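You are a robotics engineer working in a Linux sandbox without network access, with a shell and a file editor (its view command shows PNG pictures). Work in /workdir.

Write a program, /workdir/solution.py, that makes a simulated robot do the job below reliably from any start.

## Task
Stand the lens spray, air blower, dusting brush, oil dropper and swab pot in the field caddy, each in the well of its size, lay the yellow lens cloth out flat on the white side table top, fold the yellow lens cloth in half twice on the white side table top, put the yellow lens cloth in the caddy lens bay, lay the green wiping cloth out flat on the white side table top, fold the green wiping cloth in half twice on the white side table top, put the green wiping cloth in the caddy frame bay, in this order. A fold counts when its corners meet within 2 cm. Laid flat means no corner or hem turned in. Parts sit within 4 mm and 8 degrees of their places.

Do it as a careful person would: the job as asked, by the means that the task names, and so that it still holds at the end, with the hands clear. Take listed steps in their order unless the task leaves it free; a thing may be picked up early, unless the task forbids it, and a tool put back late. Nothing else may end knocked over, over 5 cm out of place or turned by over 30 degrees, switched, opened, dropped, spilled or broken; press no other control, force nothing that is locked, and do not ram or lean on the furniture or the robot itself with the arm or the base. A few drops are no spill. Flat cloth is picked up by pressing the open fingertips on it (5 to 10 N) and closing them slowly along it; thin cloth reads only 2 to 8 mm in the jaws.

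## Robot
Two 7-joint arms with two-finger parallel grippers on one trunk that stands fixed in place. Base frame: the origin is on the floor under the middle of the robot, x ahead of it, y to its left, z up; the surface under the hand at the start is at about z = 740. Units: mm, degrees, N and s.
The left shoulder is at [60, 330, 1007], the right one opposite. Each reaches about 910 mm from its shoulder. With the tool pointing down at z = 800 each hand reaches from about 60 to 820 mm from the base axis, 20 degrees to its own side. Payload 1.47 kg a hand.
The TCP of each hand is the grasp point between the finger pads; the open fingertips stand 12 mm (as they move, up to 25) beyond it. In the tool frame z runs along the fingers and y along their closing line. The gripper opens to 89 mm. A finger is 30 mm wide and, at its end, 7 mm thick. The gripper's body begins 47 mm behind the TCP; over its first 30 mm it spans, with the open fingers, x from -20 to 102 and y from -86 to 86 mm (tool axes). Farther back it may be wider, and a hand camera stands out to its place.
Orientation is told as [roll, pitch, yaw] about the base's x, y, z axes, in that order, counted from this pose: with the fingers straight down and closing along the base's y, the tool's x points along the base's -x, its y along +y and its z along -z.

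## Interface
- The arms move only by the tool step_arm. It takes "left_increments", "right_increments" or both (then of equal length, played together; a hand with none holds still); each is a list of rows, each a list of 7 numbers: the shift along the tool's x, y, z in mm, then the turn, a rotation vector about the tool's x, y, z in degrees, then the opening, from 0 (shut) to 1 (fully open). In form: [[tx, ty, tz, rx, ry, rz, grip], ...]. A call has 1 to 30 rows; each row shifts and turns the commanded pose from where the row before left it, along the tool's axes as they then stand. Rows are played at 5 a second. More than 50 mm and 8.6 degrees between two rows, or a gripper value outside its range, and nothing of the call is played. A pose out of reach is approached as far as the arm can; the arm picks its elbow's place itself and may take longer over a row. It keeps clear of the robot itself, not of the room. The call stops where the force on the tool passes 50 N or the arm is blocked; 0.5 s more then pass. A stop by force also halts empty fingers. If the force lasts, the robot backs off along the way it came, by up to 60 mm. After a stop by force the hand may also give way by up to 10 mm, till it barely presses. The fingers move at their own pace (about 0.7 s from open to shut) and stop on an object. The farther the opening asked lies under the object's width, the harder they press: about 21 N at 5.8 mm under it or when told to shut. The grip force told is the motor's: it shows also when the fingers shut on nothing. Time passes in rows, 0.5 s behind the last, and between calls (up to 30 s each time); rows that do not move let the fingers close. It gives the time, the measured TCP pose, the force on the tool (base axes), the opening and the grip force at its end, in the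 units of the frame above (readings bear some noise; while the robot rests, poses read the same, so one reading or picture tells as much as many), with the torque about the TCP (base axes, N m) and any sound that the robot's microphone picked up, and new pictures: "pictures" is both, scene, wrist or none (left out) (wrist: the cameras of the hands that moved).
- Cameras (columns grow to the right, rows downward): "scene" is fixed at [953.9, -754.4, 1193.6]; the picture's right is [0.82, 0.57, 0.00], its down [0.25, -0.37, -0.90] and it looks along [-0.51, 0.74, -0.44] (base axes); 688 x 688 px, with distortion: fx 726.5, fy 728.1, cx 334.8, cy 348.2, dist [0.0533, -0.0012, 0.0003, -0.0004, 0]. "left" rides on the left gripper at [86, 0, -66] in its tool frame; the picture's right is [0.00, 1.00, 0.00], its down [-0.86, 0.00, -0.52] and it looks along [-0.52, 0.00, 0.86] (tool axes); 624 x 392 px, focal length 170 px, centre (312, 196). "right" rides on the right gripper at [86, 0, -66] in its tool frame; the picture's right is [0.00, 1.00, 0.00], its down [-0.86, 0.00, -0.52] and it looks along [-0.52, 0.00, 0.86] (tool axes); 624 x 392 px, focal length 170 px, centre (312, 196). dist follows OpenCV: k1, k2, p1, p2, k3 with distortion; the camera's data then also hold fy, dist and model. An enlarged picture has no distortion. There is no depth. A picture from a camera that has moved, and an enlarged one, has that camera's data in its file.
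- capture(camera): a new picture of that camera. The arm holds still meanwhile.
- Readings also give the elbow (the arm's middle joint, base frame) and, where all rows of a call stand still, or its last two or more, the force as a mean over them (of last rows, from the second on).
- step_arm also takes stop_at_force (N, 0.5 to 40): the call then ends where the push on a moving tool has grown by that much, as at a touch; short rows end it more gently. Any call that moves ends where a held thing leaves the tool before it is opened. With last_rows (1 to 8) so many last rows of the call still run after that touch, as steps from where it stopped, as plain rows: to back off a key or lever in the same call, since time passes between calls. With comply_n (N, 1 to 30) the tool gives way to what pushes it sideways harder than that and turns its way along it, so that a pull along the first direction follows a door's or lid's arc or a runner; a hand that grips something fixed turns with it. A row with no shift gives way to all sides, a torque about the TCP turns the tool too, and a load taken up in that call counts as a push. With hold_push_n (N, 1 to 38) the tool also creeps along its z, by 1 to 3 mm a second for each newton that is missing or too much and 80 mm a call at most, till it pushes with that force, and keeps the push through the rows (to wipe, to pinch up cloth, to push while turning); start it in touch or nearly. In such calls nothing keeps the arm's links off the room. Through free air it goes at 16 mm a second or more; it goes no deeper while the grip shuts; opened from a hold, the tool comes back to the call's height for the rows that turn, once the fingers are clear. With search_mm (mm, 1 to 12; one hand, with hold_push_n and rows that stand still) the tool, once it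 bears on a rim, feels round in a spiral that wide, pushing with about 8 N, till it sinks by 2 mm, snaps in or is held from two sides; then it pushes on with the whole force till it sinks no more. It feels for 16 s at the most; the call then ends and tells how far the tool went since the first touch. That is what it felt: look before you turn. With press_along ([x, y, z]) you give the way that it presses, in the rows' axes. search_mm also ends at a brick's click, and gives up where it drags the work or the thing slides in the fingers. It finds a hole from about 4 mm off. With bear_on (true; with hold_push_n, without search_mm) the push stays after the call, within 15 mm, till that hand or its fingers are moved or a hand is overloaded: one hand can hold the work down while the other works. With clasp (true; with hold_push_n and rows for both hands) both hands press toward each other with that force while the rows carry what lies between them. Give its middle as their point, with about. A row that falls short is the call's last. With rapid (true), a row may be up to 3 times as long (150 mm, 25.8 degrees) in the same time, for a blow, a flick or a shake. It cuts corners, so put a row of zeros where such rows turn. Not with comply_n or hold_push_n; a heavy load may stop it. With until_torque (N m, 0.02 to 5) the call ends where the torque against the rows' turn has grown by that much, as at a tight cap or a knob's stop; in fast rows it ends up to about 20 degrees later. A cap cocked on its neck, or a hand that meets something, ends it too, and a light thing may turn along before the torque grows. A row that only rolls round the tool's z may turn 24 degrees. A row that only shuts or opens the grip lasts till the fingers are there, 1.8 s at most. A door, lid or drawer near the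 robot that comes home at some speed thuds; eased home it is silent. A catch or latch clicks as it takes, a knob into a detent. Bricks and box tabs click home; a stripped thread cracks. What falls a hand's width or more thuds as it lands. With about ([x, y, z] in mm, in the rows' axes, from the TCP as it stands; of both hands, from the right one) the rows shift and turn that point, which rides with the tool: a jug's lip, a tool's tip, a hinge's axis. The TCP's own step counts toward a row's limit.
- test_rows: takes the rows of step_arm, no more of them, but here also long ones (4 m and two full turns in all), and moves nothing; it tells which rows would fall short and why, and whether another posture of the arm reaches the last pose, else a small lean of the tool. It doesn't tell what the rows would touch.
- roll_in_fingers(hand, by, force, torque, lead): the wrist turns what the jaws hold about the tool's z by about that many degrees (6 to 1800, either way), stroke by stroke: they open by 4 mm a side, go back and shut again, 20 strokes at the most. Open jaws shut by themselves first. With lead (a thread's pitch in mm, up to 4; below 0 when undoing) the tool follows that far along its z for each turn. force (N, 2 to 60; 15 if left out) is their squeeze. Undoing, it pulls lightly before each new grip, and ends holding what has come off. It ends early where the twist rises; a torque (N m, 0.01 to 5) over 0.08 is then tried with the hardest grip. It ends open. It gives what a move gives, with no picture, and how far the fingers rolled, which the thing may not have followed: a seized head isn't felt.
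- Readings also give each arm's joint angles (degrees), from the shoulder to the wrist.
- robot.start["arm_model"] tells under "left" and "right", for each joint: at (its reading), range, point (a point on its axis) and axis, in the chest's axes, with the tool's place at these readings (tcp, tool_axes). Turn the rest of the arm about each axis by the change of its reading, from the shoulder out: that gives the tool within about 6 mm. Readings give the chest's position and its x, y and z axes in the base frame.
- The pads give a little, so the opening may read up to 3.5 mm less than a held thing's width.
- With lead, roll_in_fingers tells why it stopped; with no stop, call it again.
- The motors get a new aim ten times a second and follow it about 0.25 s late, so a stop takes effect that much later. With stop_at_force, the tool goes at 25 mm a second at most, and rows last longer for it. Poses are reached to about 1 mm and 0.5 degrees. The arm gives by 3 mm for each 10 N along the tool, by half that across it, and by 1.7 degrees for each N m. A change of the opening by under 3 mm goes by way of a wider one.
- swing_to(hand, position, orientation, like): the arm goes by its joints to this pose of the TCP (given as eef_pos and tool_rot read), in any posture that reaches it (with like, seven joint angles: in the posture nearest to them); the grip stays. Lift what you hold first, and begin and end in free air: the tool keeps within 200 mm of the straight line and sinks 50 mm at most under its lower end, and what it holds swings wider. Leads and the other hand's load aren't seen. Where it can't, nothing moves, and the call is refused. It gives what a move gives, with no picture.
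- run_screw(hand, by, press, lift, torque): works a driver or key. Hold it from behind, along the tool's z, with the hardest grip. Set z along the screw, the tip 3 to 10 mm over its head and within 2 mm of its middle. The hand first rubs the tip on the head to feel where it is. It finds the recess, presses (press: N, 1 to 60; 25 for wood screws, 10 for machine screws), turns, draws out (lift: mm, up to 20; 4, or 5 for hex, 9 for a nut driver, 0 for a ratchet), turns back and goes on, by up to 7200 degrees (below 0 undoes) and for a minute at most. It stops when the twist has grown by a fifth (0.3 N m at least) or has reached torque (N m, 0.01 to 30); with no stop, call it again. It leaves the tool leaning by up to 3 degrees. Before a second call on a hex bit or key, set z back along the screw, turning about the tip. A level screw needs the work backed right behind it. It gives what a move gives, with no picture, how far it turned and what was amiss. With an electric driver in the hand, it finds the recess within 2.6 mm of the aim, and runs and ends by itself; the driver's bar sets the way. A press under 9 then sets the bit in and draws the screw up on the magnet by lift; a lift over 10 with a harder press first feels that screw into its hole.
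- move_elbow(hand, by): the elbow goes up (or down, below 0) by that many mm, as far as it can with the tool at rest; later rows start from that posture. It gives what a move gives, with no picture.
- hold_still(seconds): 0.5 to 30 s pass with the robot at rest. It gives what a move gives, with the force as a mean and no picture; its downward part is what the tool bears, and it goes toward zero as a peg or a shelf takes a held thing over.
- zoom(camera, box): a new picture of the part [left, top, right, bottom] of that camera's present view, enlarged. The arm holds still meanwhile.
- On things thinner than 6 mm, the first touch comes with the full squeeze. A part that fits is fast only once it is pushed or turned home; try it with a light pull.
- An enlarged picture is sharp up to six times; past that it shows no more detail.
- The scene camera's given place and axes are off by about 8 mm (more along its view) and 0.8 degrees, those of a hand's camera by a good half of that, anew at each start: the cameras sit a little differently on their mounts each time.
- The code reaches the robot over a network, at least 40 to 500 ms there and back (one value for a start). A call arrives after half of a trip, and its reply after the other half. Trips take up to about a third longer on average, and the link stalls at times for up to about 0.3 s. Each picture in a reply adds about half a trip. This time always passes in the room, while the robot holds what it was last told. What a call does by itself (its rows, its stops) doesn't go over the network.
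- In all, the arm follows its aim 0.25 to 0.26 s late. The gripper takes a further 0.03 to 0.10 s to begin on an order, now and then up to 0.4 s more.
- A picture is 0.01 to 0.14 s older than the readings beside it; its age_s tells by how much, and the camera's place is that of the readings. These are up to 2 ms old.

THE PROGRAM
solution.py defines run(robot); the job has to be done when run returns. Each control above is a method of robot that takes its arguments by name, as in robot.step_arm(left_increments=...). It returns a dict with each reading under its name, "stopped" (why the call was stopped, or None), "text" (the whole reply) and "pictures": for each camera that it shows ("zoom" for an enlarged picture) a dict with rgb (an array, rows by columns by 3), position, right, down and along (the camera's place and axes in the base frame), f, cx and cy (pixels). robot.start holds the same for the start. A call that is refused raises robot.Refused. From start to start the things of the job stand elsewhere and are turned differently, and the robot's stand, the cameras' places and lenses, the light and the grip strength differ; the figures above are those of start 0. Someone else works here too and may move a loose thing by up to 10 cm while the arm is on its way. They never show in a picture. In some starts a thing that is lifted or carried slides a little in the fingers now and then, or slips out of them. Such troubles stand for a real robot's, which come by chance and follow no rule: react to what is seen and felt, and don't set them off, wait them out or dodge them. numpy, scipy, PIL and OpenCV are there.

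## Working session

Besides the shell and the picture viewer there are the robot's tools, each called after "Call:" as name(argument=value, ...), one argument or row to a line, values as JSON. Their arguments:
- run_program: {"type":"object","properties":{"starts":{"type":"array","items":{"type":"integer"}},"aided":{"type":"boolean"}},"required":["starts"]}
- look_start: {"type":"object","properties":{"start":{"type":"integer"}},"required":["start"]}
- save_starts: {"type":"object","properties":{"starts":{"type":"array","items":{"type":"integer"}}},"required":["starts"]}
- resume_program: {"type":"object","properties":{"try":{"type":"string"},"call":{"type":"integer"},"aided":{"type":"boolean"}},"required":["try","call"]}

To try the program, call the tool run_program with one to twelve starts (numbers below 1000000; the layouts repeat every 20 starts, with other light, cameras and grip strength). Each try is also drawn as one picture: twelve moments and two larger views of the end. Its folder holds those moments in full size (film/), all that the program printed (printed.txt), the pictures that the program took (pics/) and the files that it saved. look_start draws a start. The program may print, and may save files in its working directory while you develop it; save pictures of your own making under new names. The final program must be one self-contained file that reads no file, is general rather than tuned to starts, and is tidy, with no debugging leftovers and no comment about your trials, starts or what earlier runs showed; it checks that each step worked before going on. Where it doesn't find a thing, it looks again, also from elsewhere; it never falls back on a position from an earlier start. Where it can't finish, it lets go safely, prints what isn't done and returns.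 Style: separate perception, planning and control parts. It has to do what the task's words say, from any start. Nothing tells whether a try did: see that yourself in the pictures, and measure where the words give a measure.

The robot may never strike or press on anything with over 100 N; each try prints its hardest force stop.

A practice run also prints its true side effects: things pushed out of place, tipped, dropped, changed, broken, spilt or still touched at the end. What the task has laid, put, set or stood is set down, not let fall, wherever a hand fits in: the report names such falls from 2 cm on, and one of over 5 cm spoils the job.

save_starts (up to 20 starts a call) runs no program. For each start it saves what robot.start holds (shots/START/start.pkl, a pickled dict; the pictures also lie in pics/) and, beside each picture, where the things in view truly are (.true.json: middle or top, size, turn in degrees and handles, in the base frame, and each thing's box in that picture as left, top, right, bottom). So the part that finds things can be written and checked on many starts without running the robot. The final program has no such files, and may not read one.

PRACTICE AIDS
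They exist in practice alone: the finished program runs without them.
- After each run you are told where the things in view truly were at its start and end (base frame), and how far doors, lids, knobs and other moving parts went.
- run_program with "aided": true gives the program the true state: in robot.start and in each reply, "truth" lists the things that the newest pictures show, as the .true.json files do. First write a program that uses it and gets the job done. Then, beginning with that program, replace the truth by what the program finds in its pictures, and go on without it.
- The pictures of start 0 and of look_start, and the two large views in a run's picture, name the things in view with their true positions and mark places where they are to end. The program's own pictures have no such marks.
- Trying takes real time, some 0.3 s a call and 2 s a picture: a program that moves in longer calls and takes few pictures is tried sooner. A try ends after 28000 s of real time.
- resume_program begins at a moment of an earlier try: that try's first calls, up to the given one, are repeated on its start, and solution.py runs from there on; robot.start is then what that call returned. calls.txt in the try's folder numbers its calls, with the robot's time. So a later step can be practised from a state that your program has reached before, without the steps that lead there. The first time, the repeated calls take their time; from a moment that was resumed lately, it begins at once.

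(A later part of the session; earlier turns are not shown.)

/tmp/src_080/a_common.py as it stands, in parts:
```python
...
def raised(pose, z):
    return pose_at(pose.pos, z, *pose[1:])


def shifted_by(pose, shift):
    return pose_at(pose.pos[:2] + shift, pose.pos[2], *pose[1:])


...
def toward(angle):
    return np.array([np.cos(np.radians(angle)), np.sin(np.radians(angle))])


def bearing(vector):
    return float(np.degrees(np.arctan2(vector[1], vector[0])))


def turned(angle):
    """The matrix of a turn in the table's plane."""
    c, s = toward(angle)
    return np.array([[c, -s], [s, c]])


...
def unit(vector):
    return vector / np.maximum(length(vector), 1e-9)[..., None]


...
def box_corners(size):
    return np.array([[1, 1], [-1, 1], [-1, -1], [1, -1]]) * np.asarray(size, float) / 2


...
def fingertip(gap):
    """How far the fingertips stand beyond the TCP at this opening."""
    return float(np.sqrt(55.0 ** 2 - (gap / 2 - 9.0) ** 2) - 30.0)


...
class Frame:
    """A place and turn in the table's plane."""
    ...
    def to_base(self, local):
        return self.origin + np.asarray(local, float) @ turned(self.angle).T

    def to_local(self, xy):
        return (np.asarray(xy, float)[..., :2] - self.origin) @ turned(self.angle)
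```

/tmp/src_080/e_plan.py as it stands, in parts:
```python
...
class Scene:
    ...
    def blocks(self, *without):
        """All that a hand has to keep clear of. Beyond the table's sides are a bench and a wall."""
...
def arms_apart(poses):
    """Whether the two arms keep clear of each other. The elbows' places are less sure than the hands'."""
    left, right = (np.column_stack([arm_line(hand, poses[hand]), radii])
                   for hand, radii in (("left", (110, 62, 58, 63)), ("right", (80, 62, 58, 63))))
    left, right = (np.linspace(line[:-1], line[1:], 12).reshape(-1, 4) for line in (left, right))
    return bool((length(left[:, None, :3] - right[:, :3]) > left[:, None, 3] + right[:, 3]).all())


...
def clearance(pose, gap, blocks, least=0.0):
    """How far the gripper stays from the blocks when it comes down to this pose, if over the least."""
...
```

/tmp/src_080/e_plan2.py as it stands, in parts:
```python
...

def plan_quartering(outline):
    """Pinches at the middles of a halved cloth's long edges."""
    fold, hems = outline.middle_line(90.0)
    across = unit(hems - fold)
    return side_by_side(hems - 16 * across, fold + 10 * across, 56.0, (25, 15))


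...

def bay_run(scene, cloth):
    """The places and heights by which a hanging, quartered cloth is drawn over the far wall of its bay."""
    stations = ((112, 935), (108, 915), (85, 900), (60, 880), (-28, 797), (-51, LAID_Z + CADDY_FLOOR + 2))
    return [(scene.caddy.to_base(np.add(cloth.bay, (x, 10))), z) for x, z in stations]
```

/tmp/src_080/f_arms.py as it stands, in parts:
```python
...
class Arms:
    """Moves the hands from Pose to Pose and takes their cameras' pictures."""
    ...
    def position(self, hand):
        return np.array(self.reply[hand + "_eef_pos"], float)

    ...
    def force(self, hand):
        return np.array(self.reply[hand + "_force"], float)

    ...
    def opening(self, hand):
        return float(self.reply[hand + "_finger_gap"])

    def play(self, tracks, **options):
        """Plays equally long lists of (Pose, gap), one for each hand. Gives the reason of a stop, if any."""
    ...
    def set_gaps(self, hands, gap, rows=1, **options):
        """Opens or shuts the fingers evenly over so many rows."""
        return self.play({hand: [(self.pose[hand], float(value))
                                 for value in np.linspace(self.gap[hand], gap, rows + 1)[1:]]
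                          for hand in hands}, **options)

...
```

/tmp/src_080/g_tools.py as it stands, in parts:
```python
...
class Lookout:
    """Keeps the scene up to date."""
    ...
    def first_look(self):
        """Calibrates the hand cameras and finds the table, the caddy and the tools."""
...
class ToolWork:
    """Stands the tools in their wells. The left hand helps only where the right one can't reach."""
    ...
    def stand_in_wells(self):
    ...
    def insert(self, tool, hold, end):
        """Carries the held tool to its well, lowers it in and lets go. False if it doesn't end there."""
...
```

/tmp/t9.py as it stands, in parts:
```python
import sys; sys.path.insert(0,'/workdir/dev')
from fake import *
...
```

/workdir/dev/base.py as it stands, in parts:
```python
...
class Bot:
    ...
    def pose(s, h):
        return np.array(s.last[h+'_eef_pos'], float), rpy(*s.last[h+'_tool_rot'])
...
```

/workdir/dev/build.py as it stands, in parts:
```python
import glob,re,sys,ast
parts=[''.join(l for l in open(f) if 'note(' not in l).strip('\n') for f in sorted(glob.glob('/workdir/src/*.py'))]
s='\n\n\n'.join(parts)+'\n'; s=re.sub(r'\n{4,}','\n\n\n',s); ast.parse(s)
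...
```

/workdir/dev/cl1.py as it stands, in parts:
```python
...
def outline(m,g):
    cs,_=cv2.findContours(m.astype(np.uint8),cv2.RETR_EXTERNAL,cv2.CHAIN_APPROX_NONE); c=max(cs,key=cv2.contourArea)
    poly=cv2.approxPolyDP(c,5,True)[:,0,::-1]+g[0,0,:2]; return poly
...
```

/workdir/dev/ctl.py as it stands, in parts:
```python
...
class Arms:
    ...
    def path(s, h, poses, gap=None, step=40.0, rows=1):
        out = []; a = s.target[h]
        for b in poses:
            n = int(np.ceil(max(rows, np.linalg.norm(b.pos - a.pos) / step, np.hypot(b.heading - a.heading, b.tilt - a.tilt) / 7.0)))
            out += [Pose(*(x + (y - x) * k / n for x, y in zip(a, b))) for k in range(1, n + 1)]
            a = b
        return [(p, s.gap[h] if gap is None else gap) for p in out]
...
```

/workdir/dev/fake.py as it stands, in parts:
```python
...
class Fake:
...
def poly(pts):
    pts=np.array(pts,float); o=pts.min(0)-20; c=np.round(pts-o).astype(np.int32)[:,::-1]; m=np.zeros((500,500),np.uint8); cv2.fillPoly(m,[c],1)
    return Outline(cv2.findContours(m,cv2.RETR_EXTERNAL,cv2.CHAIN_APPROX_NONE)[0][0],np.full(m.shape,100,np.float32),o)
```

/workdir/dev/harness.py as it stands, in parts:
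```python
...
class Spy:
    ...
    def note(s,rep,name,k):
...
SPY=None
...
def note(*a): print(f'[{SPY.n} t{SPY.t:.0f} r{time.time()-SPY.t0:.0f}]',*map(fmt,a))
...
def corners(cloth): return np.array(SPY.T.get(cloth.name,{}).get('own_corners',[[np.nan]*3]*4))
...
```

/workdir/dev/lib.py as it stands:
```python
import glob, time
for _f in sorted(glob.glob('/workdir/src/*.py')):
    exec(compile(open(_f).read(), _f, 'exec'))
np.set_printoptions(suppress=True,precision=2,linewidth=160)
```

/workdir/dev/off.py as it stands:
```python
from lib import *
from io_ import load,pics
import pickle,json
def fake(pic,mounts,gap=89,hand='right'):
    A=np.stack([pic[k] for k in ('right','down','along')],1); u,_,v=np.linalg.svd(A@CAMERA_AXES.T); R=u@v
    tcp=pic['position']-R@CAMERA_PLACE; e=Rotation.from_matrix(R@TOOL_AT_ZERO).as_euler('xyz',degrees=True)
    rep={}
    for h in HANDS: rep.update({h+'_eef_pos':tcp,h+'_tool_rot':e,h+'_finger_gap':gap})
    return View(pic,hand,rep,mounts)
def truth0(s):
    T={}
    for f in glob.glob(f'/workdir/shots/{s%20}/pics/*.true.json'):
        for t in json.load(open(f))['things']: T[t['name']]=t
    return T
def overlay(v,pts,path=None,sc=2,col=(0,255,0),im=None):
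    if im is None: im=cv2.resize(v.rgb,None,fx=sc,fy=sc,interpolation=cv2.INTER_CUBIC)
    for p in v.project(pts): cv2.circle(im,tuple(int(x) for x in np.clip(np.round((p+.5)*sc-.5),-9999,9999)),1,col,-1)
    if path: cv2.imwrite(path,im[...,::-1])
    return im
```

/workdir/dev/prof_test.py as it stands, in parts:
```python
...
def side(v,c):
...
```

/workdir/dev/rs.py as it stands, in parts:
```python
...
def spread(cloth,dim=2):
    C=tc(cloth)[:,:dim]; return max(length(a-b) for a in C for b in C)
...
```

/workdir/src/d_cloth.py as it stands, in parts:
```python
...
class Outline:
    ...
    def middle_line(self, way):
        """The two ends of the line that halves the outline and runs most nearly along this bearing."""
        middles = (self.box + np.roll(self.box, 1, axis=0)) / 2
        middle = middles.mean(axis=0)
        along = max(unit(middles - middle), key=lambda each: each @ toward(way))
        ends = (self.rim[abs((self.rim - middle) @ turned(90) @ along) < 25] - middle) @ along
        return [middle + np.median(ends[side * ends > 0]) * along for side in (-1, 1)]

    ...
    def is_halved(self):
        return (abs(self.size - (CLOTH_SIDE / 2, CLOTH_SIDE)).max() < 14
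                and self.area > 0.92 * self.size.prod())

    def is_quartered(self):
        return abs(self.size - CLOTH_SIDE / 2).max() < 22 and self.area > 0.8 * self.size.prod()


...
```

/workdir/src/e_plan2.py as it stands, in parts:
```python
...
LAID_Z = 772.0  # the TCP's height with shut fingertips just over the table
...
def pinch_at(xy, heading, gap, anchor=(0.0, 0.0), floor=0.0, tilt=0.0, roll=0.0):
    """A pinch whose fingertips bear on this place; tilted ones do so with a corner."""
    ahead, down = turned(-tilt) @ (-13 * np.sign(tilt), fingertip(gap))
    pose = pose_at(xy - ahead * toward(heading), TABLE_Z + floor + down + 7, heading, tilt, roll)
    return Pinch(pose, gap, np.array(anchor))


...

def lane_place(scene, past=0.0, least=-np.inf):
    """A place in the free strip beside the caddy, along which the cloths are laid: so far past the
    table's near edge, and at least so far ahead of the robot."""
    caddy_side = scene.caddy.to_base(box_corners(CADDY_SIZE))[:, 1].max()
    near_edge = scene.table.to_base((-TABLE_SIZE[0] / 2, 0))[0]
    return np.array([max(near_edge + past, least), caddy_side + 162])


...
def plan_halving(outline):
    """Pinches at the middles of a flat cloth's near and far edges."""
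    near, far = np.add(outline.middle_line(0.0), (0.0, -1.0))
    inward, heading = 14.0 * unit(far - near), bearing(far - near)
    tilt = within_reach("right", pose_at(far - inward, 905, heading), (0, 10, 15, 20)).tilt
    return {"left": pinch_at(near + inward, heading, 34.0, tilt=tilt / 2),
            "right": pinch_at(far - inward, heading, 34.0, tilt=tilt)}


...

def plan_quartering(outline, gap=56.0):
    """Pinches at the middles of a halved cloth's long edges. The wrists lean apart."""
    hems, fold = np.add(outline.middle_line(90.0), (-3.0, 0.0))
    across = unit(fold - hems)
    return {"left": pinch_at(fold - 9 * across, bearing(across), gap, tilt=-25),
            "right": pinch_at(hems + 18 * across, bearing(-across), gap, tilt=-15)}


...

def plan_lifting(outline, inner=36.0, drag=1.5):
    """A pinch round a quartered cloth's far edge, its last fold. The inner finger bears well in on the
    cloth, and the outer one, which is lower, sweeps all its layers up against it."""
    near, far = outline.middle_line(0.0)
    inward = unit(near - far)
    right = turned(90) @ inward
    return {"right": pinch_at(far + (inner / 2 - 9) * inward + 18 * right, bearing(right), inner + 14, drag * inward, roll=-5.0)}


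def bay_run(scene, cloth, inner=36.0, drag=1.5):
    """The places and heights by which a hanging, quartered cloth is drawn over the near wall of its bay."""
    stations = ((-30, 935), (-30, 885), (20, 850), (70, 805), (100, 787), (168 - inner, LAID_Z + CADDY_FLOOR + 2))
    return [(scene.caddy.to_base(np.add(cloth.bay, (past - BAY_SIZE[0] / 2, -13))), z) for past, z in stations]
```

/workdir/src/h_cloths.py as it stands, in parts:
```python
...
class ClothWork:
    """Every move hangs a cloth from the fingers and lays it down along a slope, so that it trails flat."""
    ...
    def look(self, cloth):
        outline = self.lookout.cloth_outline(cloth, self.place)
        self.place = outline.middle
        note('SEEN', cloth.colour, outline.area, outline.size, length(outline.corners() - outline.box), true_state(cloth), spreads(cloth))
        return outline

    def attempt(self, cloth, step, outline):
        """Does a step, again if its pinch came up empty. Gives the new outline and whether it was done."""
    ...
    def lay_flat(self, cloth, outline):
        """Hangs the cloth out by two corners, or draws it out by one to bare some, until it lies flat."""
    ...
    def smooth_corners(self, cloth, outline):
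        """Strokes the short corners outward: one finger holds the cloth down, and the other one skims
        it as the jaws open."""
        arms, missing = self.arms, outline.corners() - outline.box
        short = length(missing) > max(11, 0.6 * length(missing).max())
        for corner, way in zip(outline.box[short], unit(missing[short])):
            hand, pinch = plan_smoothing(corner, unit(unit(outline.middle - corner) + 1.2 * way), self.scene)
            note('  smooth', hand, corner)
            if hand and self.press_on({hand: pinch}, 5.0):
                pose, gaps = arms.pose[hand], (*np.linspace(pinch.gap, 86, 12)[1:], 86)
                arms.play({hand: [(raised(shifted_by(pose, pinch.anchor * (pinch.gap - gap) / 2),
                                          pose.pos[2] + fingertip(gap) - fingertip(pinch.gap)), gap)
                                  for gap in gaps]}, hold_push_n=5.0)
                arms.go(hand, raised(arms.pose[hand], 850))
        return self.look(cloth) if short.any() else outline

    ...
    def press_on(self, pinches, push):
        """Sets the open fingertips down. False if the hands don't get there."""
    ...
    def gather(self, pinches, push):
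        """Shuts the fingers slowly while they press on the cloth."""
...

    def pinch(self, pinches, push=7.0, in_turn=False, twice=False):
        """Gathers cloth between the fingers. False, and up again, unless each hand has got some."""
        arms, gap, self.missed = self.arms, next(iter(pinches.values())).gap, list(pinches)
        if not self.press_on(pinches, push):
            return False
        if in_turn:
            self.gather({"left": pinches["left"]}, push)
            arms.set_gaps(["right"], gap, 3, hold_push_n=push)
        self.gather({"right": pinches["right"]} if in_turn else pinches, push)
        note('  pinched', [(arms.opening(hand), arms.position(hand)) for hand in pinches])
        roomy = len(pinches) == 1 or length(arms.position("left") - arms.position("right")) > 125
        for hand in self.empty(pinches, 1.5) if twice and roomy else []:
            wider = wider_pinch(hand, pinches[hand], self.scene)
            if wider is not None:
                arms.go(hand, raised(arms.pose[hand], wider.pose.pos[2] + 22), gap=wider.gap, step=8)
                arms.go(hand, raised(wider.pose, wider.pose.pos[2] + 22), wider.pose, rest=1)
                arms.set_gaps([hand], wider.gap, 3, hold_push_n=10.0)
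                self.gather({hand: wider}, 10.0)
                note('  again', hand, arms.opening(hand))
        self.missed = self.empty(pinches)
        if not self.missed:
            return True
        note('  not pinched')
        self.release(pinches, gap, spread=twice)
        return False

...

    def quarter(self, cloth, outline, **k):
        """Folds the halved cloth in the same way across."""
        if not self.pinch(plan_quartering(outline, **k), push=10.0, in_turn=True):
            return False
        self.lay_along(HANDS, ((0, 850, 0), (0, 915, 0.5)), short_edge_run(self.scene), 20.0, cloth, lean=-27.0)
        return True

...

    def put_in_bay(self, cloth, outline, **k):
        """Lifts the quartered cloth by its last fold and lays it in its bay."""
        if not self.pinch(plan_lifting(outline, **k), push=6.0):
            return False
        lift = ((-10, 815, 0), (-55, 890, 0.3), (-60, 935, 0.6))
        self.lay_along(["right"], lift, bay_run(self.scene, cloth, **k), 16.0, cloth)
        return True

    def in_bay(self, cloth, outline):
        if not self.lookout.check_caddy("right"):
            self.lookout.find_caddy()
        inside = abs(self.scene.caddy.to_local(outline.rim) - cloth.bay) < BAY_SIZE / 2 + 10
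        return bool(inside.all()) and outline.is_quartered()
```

```bash
cd /workdir; cp -r src /tmp/src_083; cat dev/ed.py; cat > /tmp/e84.py <<'E'
import sys; sys.path.insert(0,'/workdir/dev')
def sub(f,a,b):
    p='/workdir/src/'+f; s=open(p).read(); assert s.count(a)==1,(f,a,s.count(a)); open(p,'w').write(s.replace(a,b))
sub('e_plan.py','(110, 62, 58, 63)','(110, 76, 58, 63)')
sub('e_plan2.py','(0.0, -1.0))','(0.0, -2.0))')
sub('e_plan2.py','''def plan_quartering(outline, gap=56.0):''','''def plan_quartering(outline):''')
sub('e_plan2.py','bearing(across), gap, tilt=-25','bearing(across), 56.0, tilt=-25')
sub('e_plan2.py','bearing(-across), gap, tilt=-15','bearing(-across), 56.0, tilt=-15')
sub('e_plan2.py','def plan_lifting(outline, inner=36.0, drag=1.5):','def plan_lifting(outline):')
sub('e_plan2.py','''    return {"right": pinch_at(far + (inner / 2 - 9) * inward + 18 * right, bearing(right), inner + 14, drag * inward, roll=-5.0)}''',
'''    spot = far + 14 * inward + 18 * right
    return {"right": pinch_at(spot, bearing(right), 60.0, 1.45 * inward, roll=-5.0)}''')
sub('e_plan2.py','def bay_run(scene, cloth, inner=36.0, drag=1.5):','def bay_run(scene, cloth):')
sub('e_plan2.py','(168 - inner, LAID_Z','(126, LAID_Z')
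open('/workdir/src/e_plan2.py','a').write('''

def plan_stroking(outline):
    """Shut fingers on the top layer of a cloth in its bay, and their way toward its loose corners."""
    near, far = outline.middle_line(0.0)
    way = unit(near - far)
    right = turned(90) @ way
    return pinch_at(near - 55 * way + 32 * right, bearing(right), 0.0, floor=CADDY_FLOOR + 5), way
''')
sub('h_cloths.py','''                pose, gaps = arms.pose[hand], (*np.linspace(pinch.gap, 86, 12)[1:], 86)
                arms.play({hand: [(raised(shifted_by(pose, pinch.anchor * (pinch.gap - gap) / 2),
                                          pose.pos[2] + fingertip(gap) - fingertip(pinch.gap)), gap)
                                  for gap in gaps]}, hold_push_n=5.0)
''','''                arms.play({hand: spreading(arms.pose[hand], pinch.anchor, pinch.gap, 86.0)}, hold_push_n=5.0)
''')
sub('e_plan2.py','''def lane_place(''','''def spreading(pose, anchor, narrow, wide):
    """The steps by which jaws open with their fingertips on the cloth."""
    gaps = (*np.linspace(narrow, wide, int((wide - narrow) / 7) + 1)[1:], wide)
    return [(raised(shifted_by(pose, anchor * (narrow - gap) / 2),
                    pose.pos[2] + fingertip(gap) - fingertip(narrow)), gap) for gap in gaps]


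def lane_place(''')
sub('h_cloths.py','''    def pinch(self, pinches, push=7.0, in_turn=False, twice=False):''','''    def pinch_anew(self, hand, pinch, push):
        """Takes the hand from its pinch to this one."""
        arms, over = self.arms, raised(pinch.pose, pinch.pose.pos[2] + 22)
        arms.go(hand, raised(arms.pose[hand], over.pos[2]), gap=pinch.gap, step=8)
        arms.go(hand, over, pinch.pose, rest=1)
        arms.set_gaps([hand], pinch.gap, 3, hold_push_n=push)
        self.gather({hand: pinch}, push)
        note('  again', hand, arms.opening(hand))

    def undo_wad(self, pinch, push, widest):
        """Right jaws that stay wide grip a wad of the outer layer, out of which the inner ones would drop.
        They spread it out again, and pinch a little to the side."""
        arms = self.arms
        for shift in (-5, 4):
            if arms.opening("right") > widest:
                arms.play({"right": spreading(arms.pose["right"], pinch.anchor, arms.opening("right"), pinch.gap)},
                          hold_push_n=push / 2)
                aside = shifted_by(pinch.pose, shift * toward(pinch.pose.heading - 90))
                self.pinch_anew("right", pinch._replace(pose=aside), push)

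    def pinch(self, pinches, push=7.0, in_turn=False, twice=False):''')
sub('h_cloths.py','''                arms.go(hand, raised(arms.pose[hand], wider.pose.pos[2] + 22), gap=wider.gap, step=8)
                arms.go(hand, raised(wider.pose, wider.pose.pos[2] + 22), wider.pose, rest=1)
                arms.set_gaps([hand], wider.gap, 3, hold_push_n=10.0)
                self.gather({hand: wider}, 10.0)
                note('  again', hand, arms.opening(hand))
''','''                self.pinch_anew(hand, wider, 10.0)
''')
sub('h_cloths.py','''    def quarter(self, cloth, outline, **k):
        """Folds the halved cloth in the same way across."""
        if not self.pinch(plan_quartering(outline, **k), push=10.0, in_turn=True):
            return False
''','''    def quarter(self, cloth, outline):
        """Folds the halved cloth in the same way across."""
        pinches = plan_quartering(outline)
        if not self.pinch(pinches, push=10.0, in_turn=True):
            return False
        self.undo_wad(pinches["right"], 10.0, 8.0)
''')
sub('h_cloths.py','def put_in_bay(self, cloth, outline, **k):','def put_in_bay(self, cloth, outline):')
sub('h_cloths.py','plan_lifting(outline, **k)','plan_lifting(outline)')
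sub('h_cloths.py','bay_run(self.scene, cloth, **k)','bay_run(self.scene, cloth)')
sub('h_cloths.py','''    def in_bay(self''','''    def stroke_top(self, cloth, outline, push=2.0, by=14.0):
        """Draws the top layer, which the pinch has gathered up, back over the others."""
        arms, (pinch, way) = self.arms, plan_stroking(outline)
        if not self.press_on({"right": pinch}, push):
            return False
        note('  on', arms.position("right"), arms.force("right"))
        arms.go("right", shifted_by(arms.pose["right"], by * way), step=2.5, rest=1, hold_push_n=push)
        note('  stroked', arms.position("right"), arms.force("right"))
        arms.go("right", raised(arms.pose["right"], 830), step=15)
        return True

    def in_bay(self''')
E
python3 /tmp/e84.py
cat > dev/x3.py <<'E'
from rs import *
import harness, random
def series(w,c):
    o=w.look(c); o=w.lay_flat(c,o)
    o,done=w.attempt(c,w.halve,o); note('STEP halve',done,o.is_halved())
    if not (done and o.is_halved()): return False
    o,done=w.attempt(c,w.quarter,o); note('STEP quarter',done,o.is_quartered()); note('TR','G56')
    if not (done and o.size[1]<160) or spread(c)>60: return False
    o,done=w.attempt(c,w.even_corners,o); note('STEP even',done,o.is_quartered()); C0=corners(c).copy()
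    o,done=w.attempt(c,w.put_in_bay,o); C1=corners(c).copy(); ok=w.in_bay(c,o); note('STEP put_in_bay',done,ok); note('TR','P46','carry',c.colour,C0,C1,w.scene.caddy.to_local(o.box)-c.bay)
    if spread(c)>70: return False
    for push in random.choice(((1.5,4.),(4.,1.5),(2.5,8.))):
        C0=C1; o,done=w.attempt(c,functools.partial(w.stroke_top,push=push),o); C1=corners(c).copy(); note('STEP stroke',done,True); note('SK',push,C0,C1)
    return True
def body(robot):
    lib.LAYING_TRIES=9
    arms=Arms(robot); lo=Lookout(arms); w=ClothWork(arms,lo); lo.first_look(); ToolWork(arms,lo).stand_in_wells()
    for c in CLOTHS*2:
        w.place=lo.scene.heaps.pop(c).frame.origin if c in lo.scene.heaps else lo.scene.caddy.to_base(c.bay); w.lays=3
        while time.time()-harness.SPY.t0<1550:
            try:
                if series(w,c): break
            except Trouble as t: note('TROUBLE',t)
E
cat /tmp/t9.py; grep -n "def fingertip" -A4 src/*.py; grep -n "def toward" -A3 src/*.py
```

```text
def sub(p,*pairs):
    p='/workdir/'+p; s=open(p).read()
    for a,b in pairs:
        assert a in s,(p,a)
        s=s.replace(a,b)
    open(p,'w').write(s)
def cut(p,start,end,new):
    p='/workdir/'+p; s=open(p).read(); a=s.index(start); b=s.index(end,a+1) if end else len(s)
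    open(p,'w').write(s[:a]+new+s[b:])
import sys; sys.path.insert(0,'/workdir/dev')
from fake import *
import x3, harness, types
harness.SPY=types.SimpleNamespace(n=0,t0=time.time(),T={},t=0)
def nt(*a):
    if a[0].strip() in ('no room','hangs','pushed','unpatted','not reached') and len(sys.argv)>1: print(*map(harness.fmt,a))
x3.note=lib.note=nt; x3.spread=lambda c:20; x3.corners=lambda c:np.zeros((4,3)); lib.hang_state=lambda *a:0; Arms.look=lambda *a:None
for n in ([int(a) for a in sys.argv[1:]] or (0,1,4,5,8,10)):
    R=Fake(n); T=truth0(n); arms=Arms(R); lo=Lookout(arms); sc=lo.scene; tb=np.array(T['white side table top']['top'][:2]); sc.table=Frame(tb,0); sc.caddy=Frame(tb+(-22,-275),0); sc.seated=set(TOOLS)
    side={h:np.sign(arms.pose[h].heading) for h in HANDS}
    arms.go("left", pose_at((500,280), 1020, 150*side['left'])); arms.lean_elbow("left",42); R.maxy=0; lo.visit(left=pose_at((460,270),980,0),right=pose_at((440,-110),980,0))
    near=lane_place(sc); w=ClothWork(arms,lo); t0=time.time()
    for c,h in zip(CLOTHS,((-143,215),(5,224))):
        nr=lane_place(sc,30,310); w.place=tb+h; q=short_edge_run(sc)[-1][0]
        seq=[poly(tb+h+np.array([[-80,20],[0,60],[70,30],[60,-50],[-20,-50]])),poly(nr+np.array([[30,170],[190,110],[275,-105],[70,-30]])),
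             poly(near+np.array([[85,125],[290,125],[330,80],[330,-80],[290,-125],[85,-125]])),poly(near+(185,0)+box_corners(253)),poly(wall_run(sc)[-1][0]-(0,45)+box_corners((253,126))),
             *[poly(q-(45,0)+box_corners(128))]*2,*[poly(sc.caddy.to_base(c.bay)+(6,0)+box_corners(128))]]
        def look(cloth,place):
            by=sc.caddy.to_local(place)[1]<91; hand,other=HANDS[::-1] if by else HANDS; lo.visit(None,'none',**{hand:viewing_pose(place,290 if by else 370,0,10),other:PARK[other]}); return seq.pop(0)
        lo.cloth_outline=look; lo.check_caddy=lambda h:True; print(x3.series(w,c),len(seq),end=' ')
    print(n,tb,"lean",round(R.ml),'calls',R.n,'max elbow y',round(R.maxy),"j6",round(R.j6),len(R.warn),R.warn[:1],R.warn[-1:],round(time.time()-t0))
src/a_common.py:134:def fingertip(gap):
src/a_common.py-135-    """How far the fingertips stand beyond the TCP at this opening."""
src/a_common.py-136-    return float(np.sqrt(55.0 ** 2 - (gap / 2 - 9.0) ** 2) - 30.0)
src/a_common.py-137-
src/a_common.py-138-
src/a_common.py:93:def toward(angle):
src/a_common.py-94-    return np.array([np.cos(np.radians(angle)), np.sin(np.radians(angle))])
src/a_common.py-95-
src/a_common.py-96-
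```

```bash
cd /workdir; sed -i 's/(6,0)+box_corners(128))\]\]/(6,0)+box_corners(128))]*3]/' /tmp/t9.py; timeout 300 python3 /tmp/t9.py 1 8 4; python3 - <<'E'
import sys; sys.path.insert(0,'/workdir/dev')
from fake import *
lib.note=lambda *a:print(*a)
R=Fake(5); T=truth0(5); arms=Arms(R); lo=Lookout(arms); sc=lo.scene; tb=np.array(T['white side table top']['top'][:2]); sc.table=Frame(tb,0); sc.caddy=Frame(tb+(-22,-275),0); sc.seated=set(TOOLS)
w=ClothWork(arms,lo); o=poly(np.array([440,130])+box_corners((253,126))); P=plan_quartering(o); print(P)
w.press_on(P,10.); arms.opening=lambda h:9.0
w.undo_wad(P['right'],10.,8.); print(arms.position('right'),R.warn)
for c in CLOTHS:
    o=poly(sc.caddy.to_base(c.bay)+(6,0)+box_corners(132)); p,way=plan_stroking(o); print(p,way,clearance(p.pose,0,sc.blocks()),clearance(p.pose,16,sc.blocks()))
E
```

```text
  hangs 0
  hangs 0 (-0.00 -0.00 -27.81 -27.81 -27.81 -27.81 -24.75)
  unpatted 
  hangs 0 (-5.00 -5.00 -5.00 -5.00 -5.00 -5.00 -5.00 -5.00 -5.00)
True 0   hangs 0
  hangs 0 (-0.00 -0.00 -27.81 -27.81 -27.81 -27.81 -24.75)
  unpatted 
  hangs 0 (-5.00 -5.00 -5.00 -5.00 -5.00 -5.00 -5.00 -5.00 7.00)
True 0 1 [660.  98.] lean -10 calls 201 max elbow y 244 j6 31 0 [] [] 5
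  hangs 0
  hangs 0 (0.00 0.00 -27.81 -27.81 -27.81 -27.81 -27.81)
  unpatted 
  hangs 0 (-5.00 -5.00 -5.00 -5.00 -5.00 -5.00 -5.00 -5.00 -5.00)
True 0   hangs 0
  hangs 0 (-0.00 -0.00 -27.81 -27.81 -27.81 -27.81 -27.81)
  unpatted 
  hangs 0 (-5.00 -5.00 -5.00 -5.00 -5.00 -5.00 -5.00 -5.00 7.00)
True 0 8 [510.  99.] lean -19 calls 226 max elbow y 257 j6 22 0 [] [] 7
  hangs 0
  hangs 0 (-0.00 -0.00 -27.81 -27.81 -27.81 -27.81 -27.81)
  unpatted 
  hangs 0 (-5.00 -5.00 -5.00 -5.00 -5.00 -5.00 -5.00 -5.00 -5.00)
True 0   hangs 0
  hangs 0 (0.00 0.00 -27.81 -27.81 -27.81 -27.81 -27.81)
  unpatted 
  hangs 0 (-5.00 -5.00 -5.00 -5.00 -5.00 -5.00 -5.00 -5.00 7.00)
True 0 4 [560. 198.] lean -12 calls 228 max elbow y 247 j6 26 0 [] [] 8
{'left': Pinch(pose=Pose(pos=array([437.  , 181.35, 772.08]), heading=90.0, tilt=-25.0, roll=0.0), gap=56.0, anchor=array([0., 0.])), 'right': Pinch(pose=Pose(pos=array([437.  ,  91.96, 771.24]), heading=-90.0, tilt=-15.0, roll=0.0), gap=56.0, anchor=array([0., 0.]))}
  again right 9.0
  again right 9.0
[433.    91.96 771.24] []
Pinch(pose=Pose(pos=array([ 389.  , -209.  ,  780.26]), heading=-90.00000000000001, tilt=0.0, roll=0.0), gap=0.0, anchor=array([0., 0.])) [-1.  0.] 20.5553947016305 20.5553947016305
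Pinch(pose=Pose(pos=array([ 554.  , -209.  ,  780.26]), heading=-90.00000000000001, tilt=0.0, roll=0.0), gap=0.0, anchor=array([0., 0.])) [-1.  0.] 20.5553947016305 20.5553947016305
```

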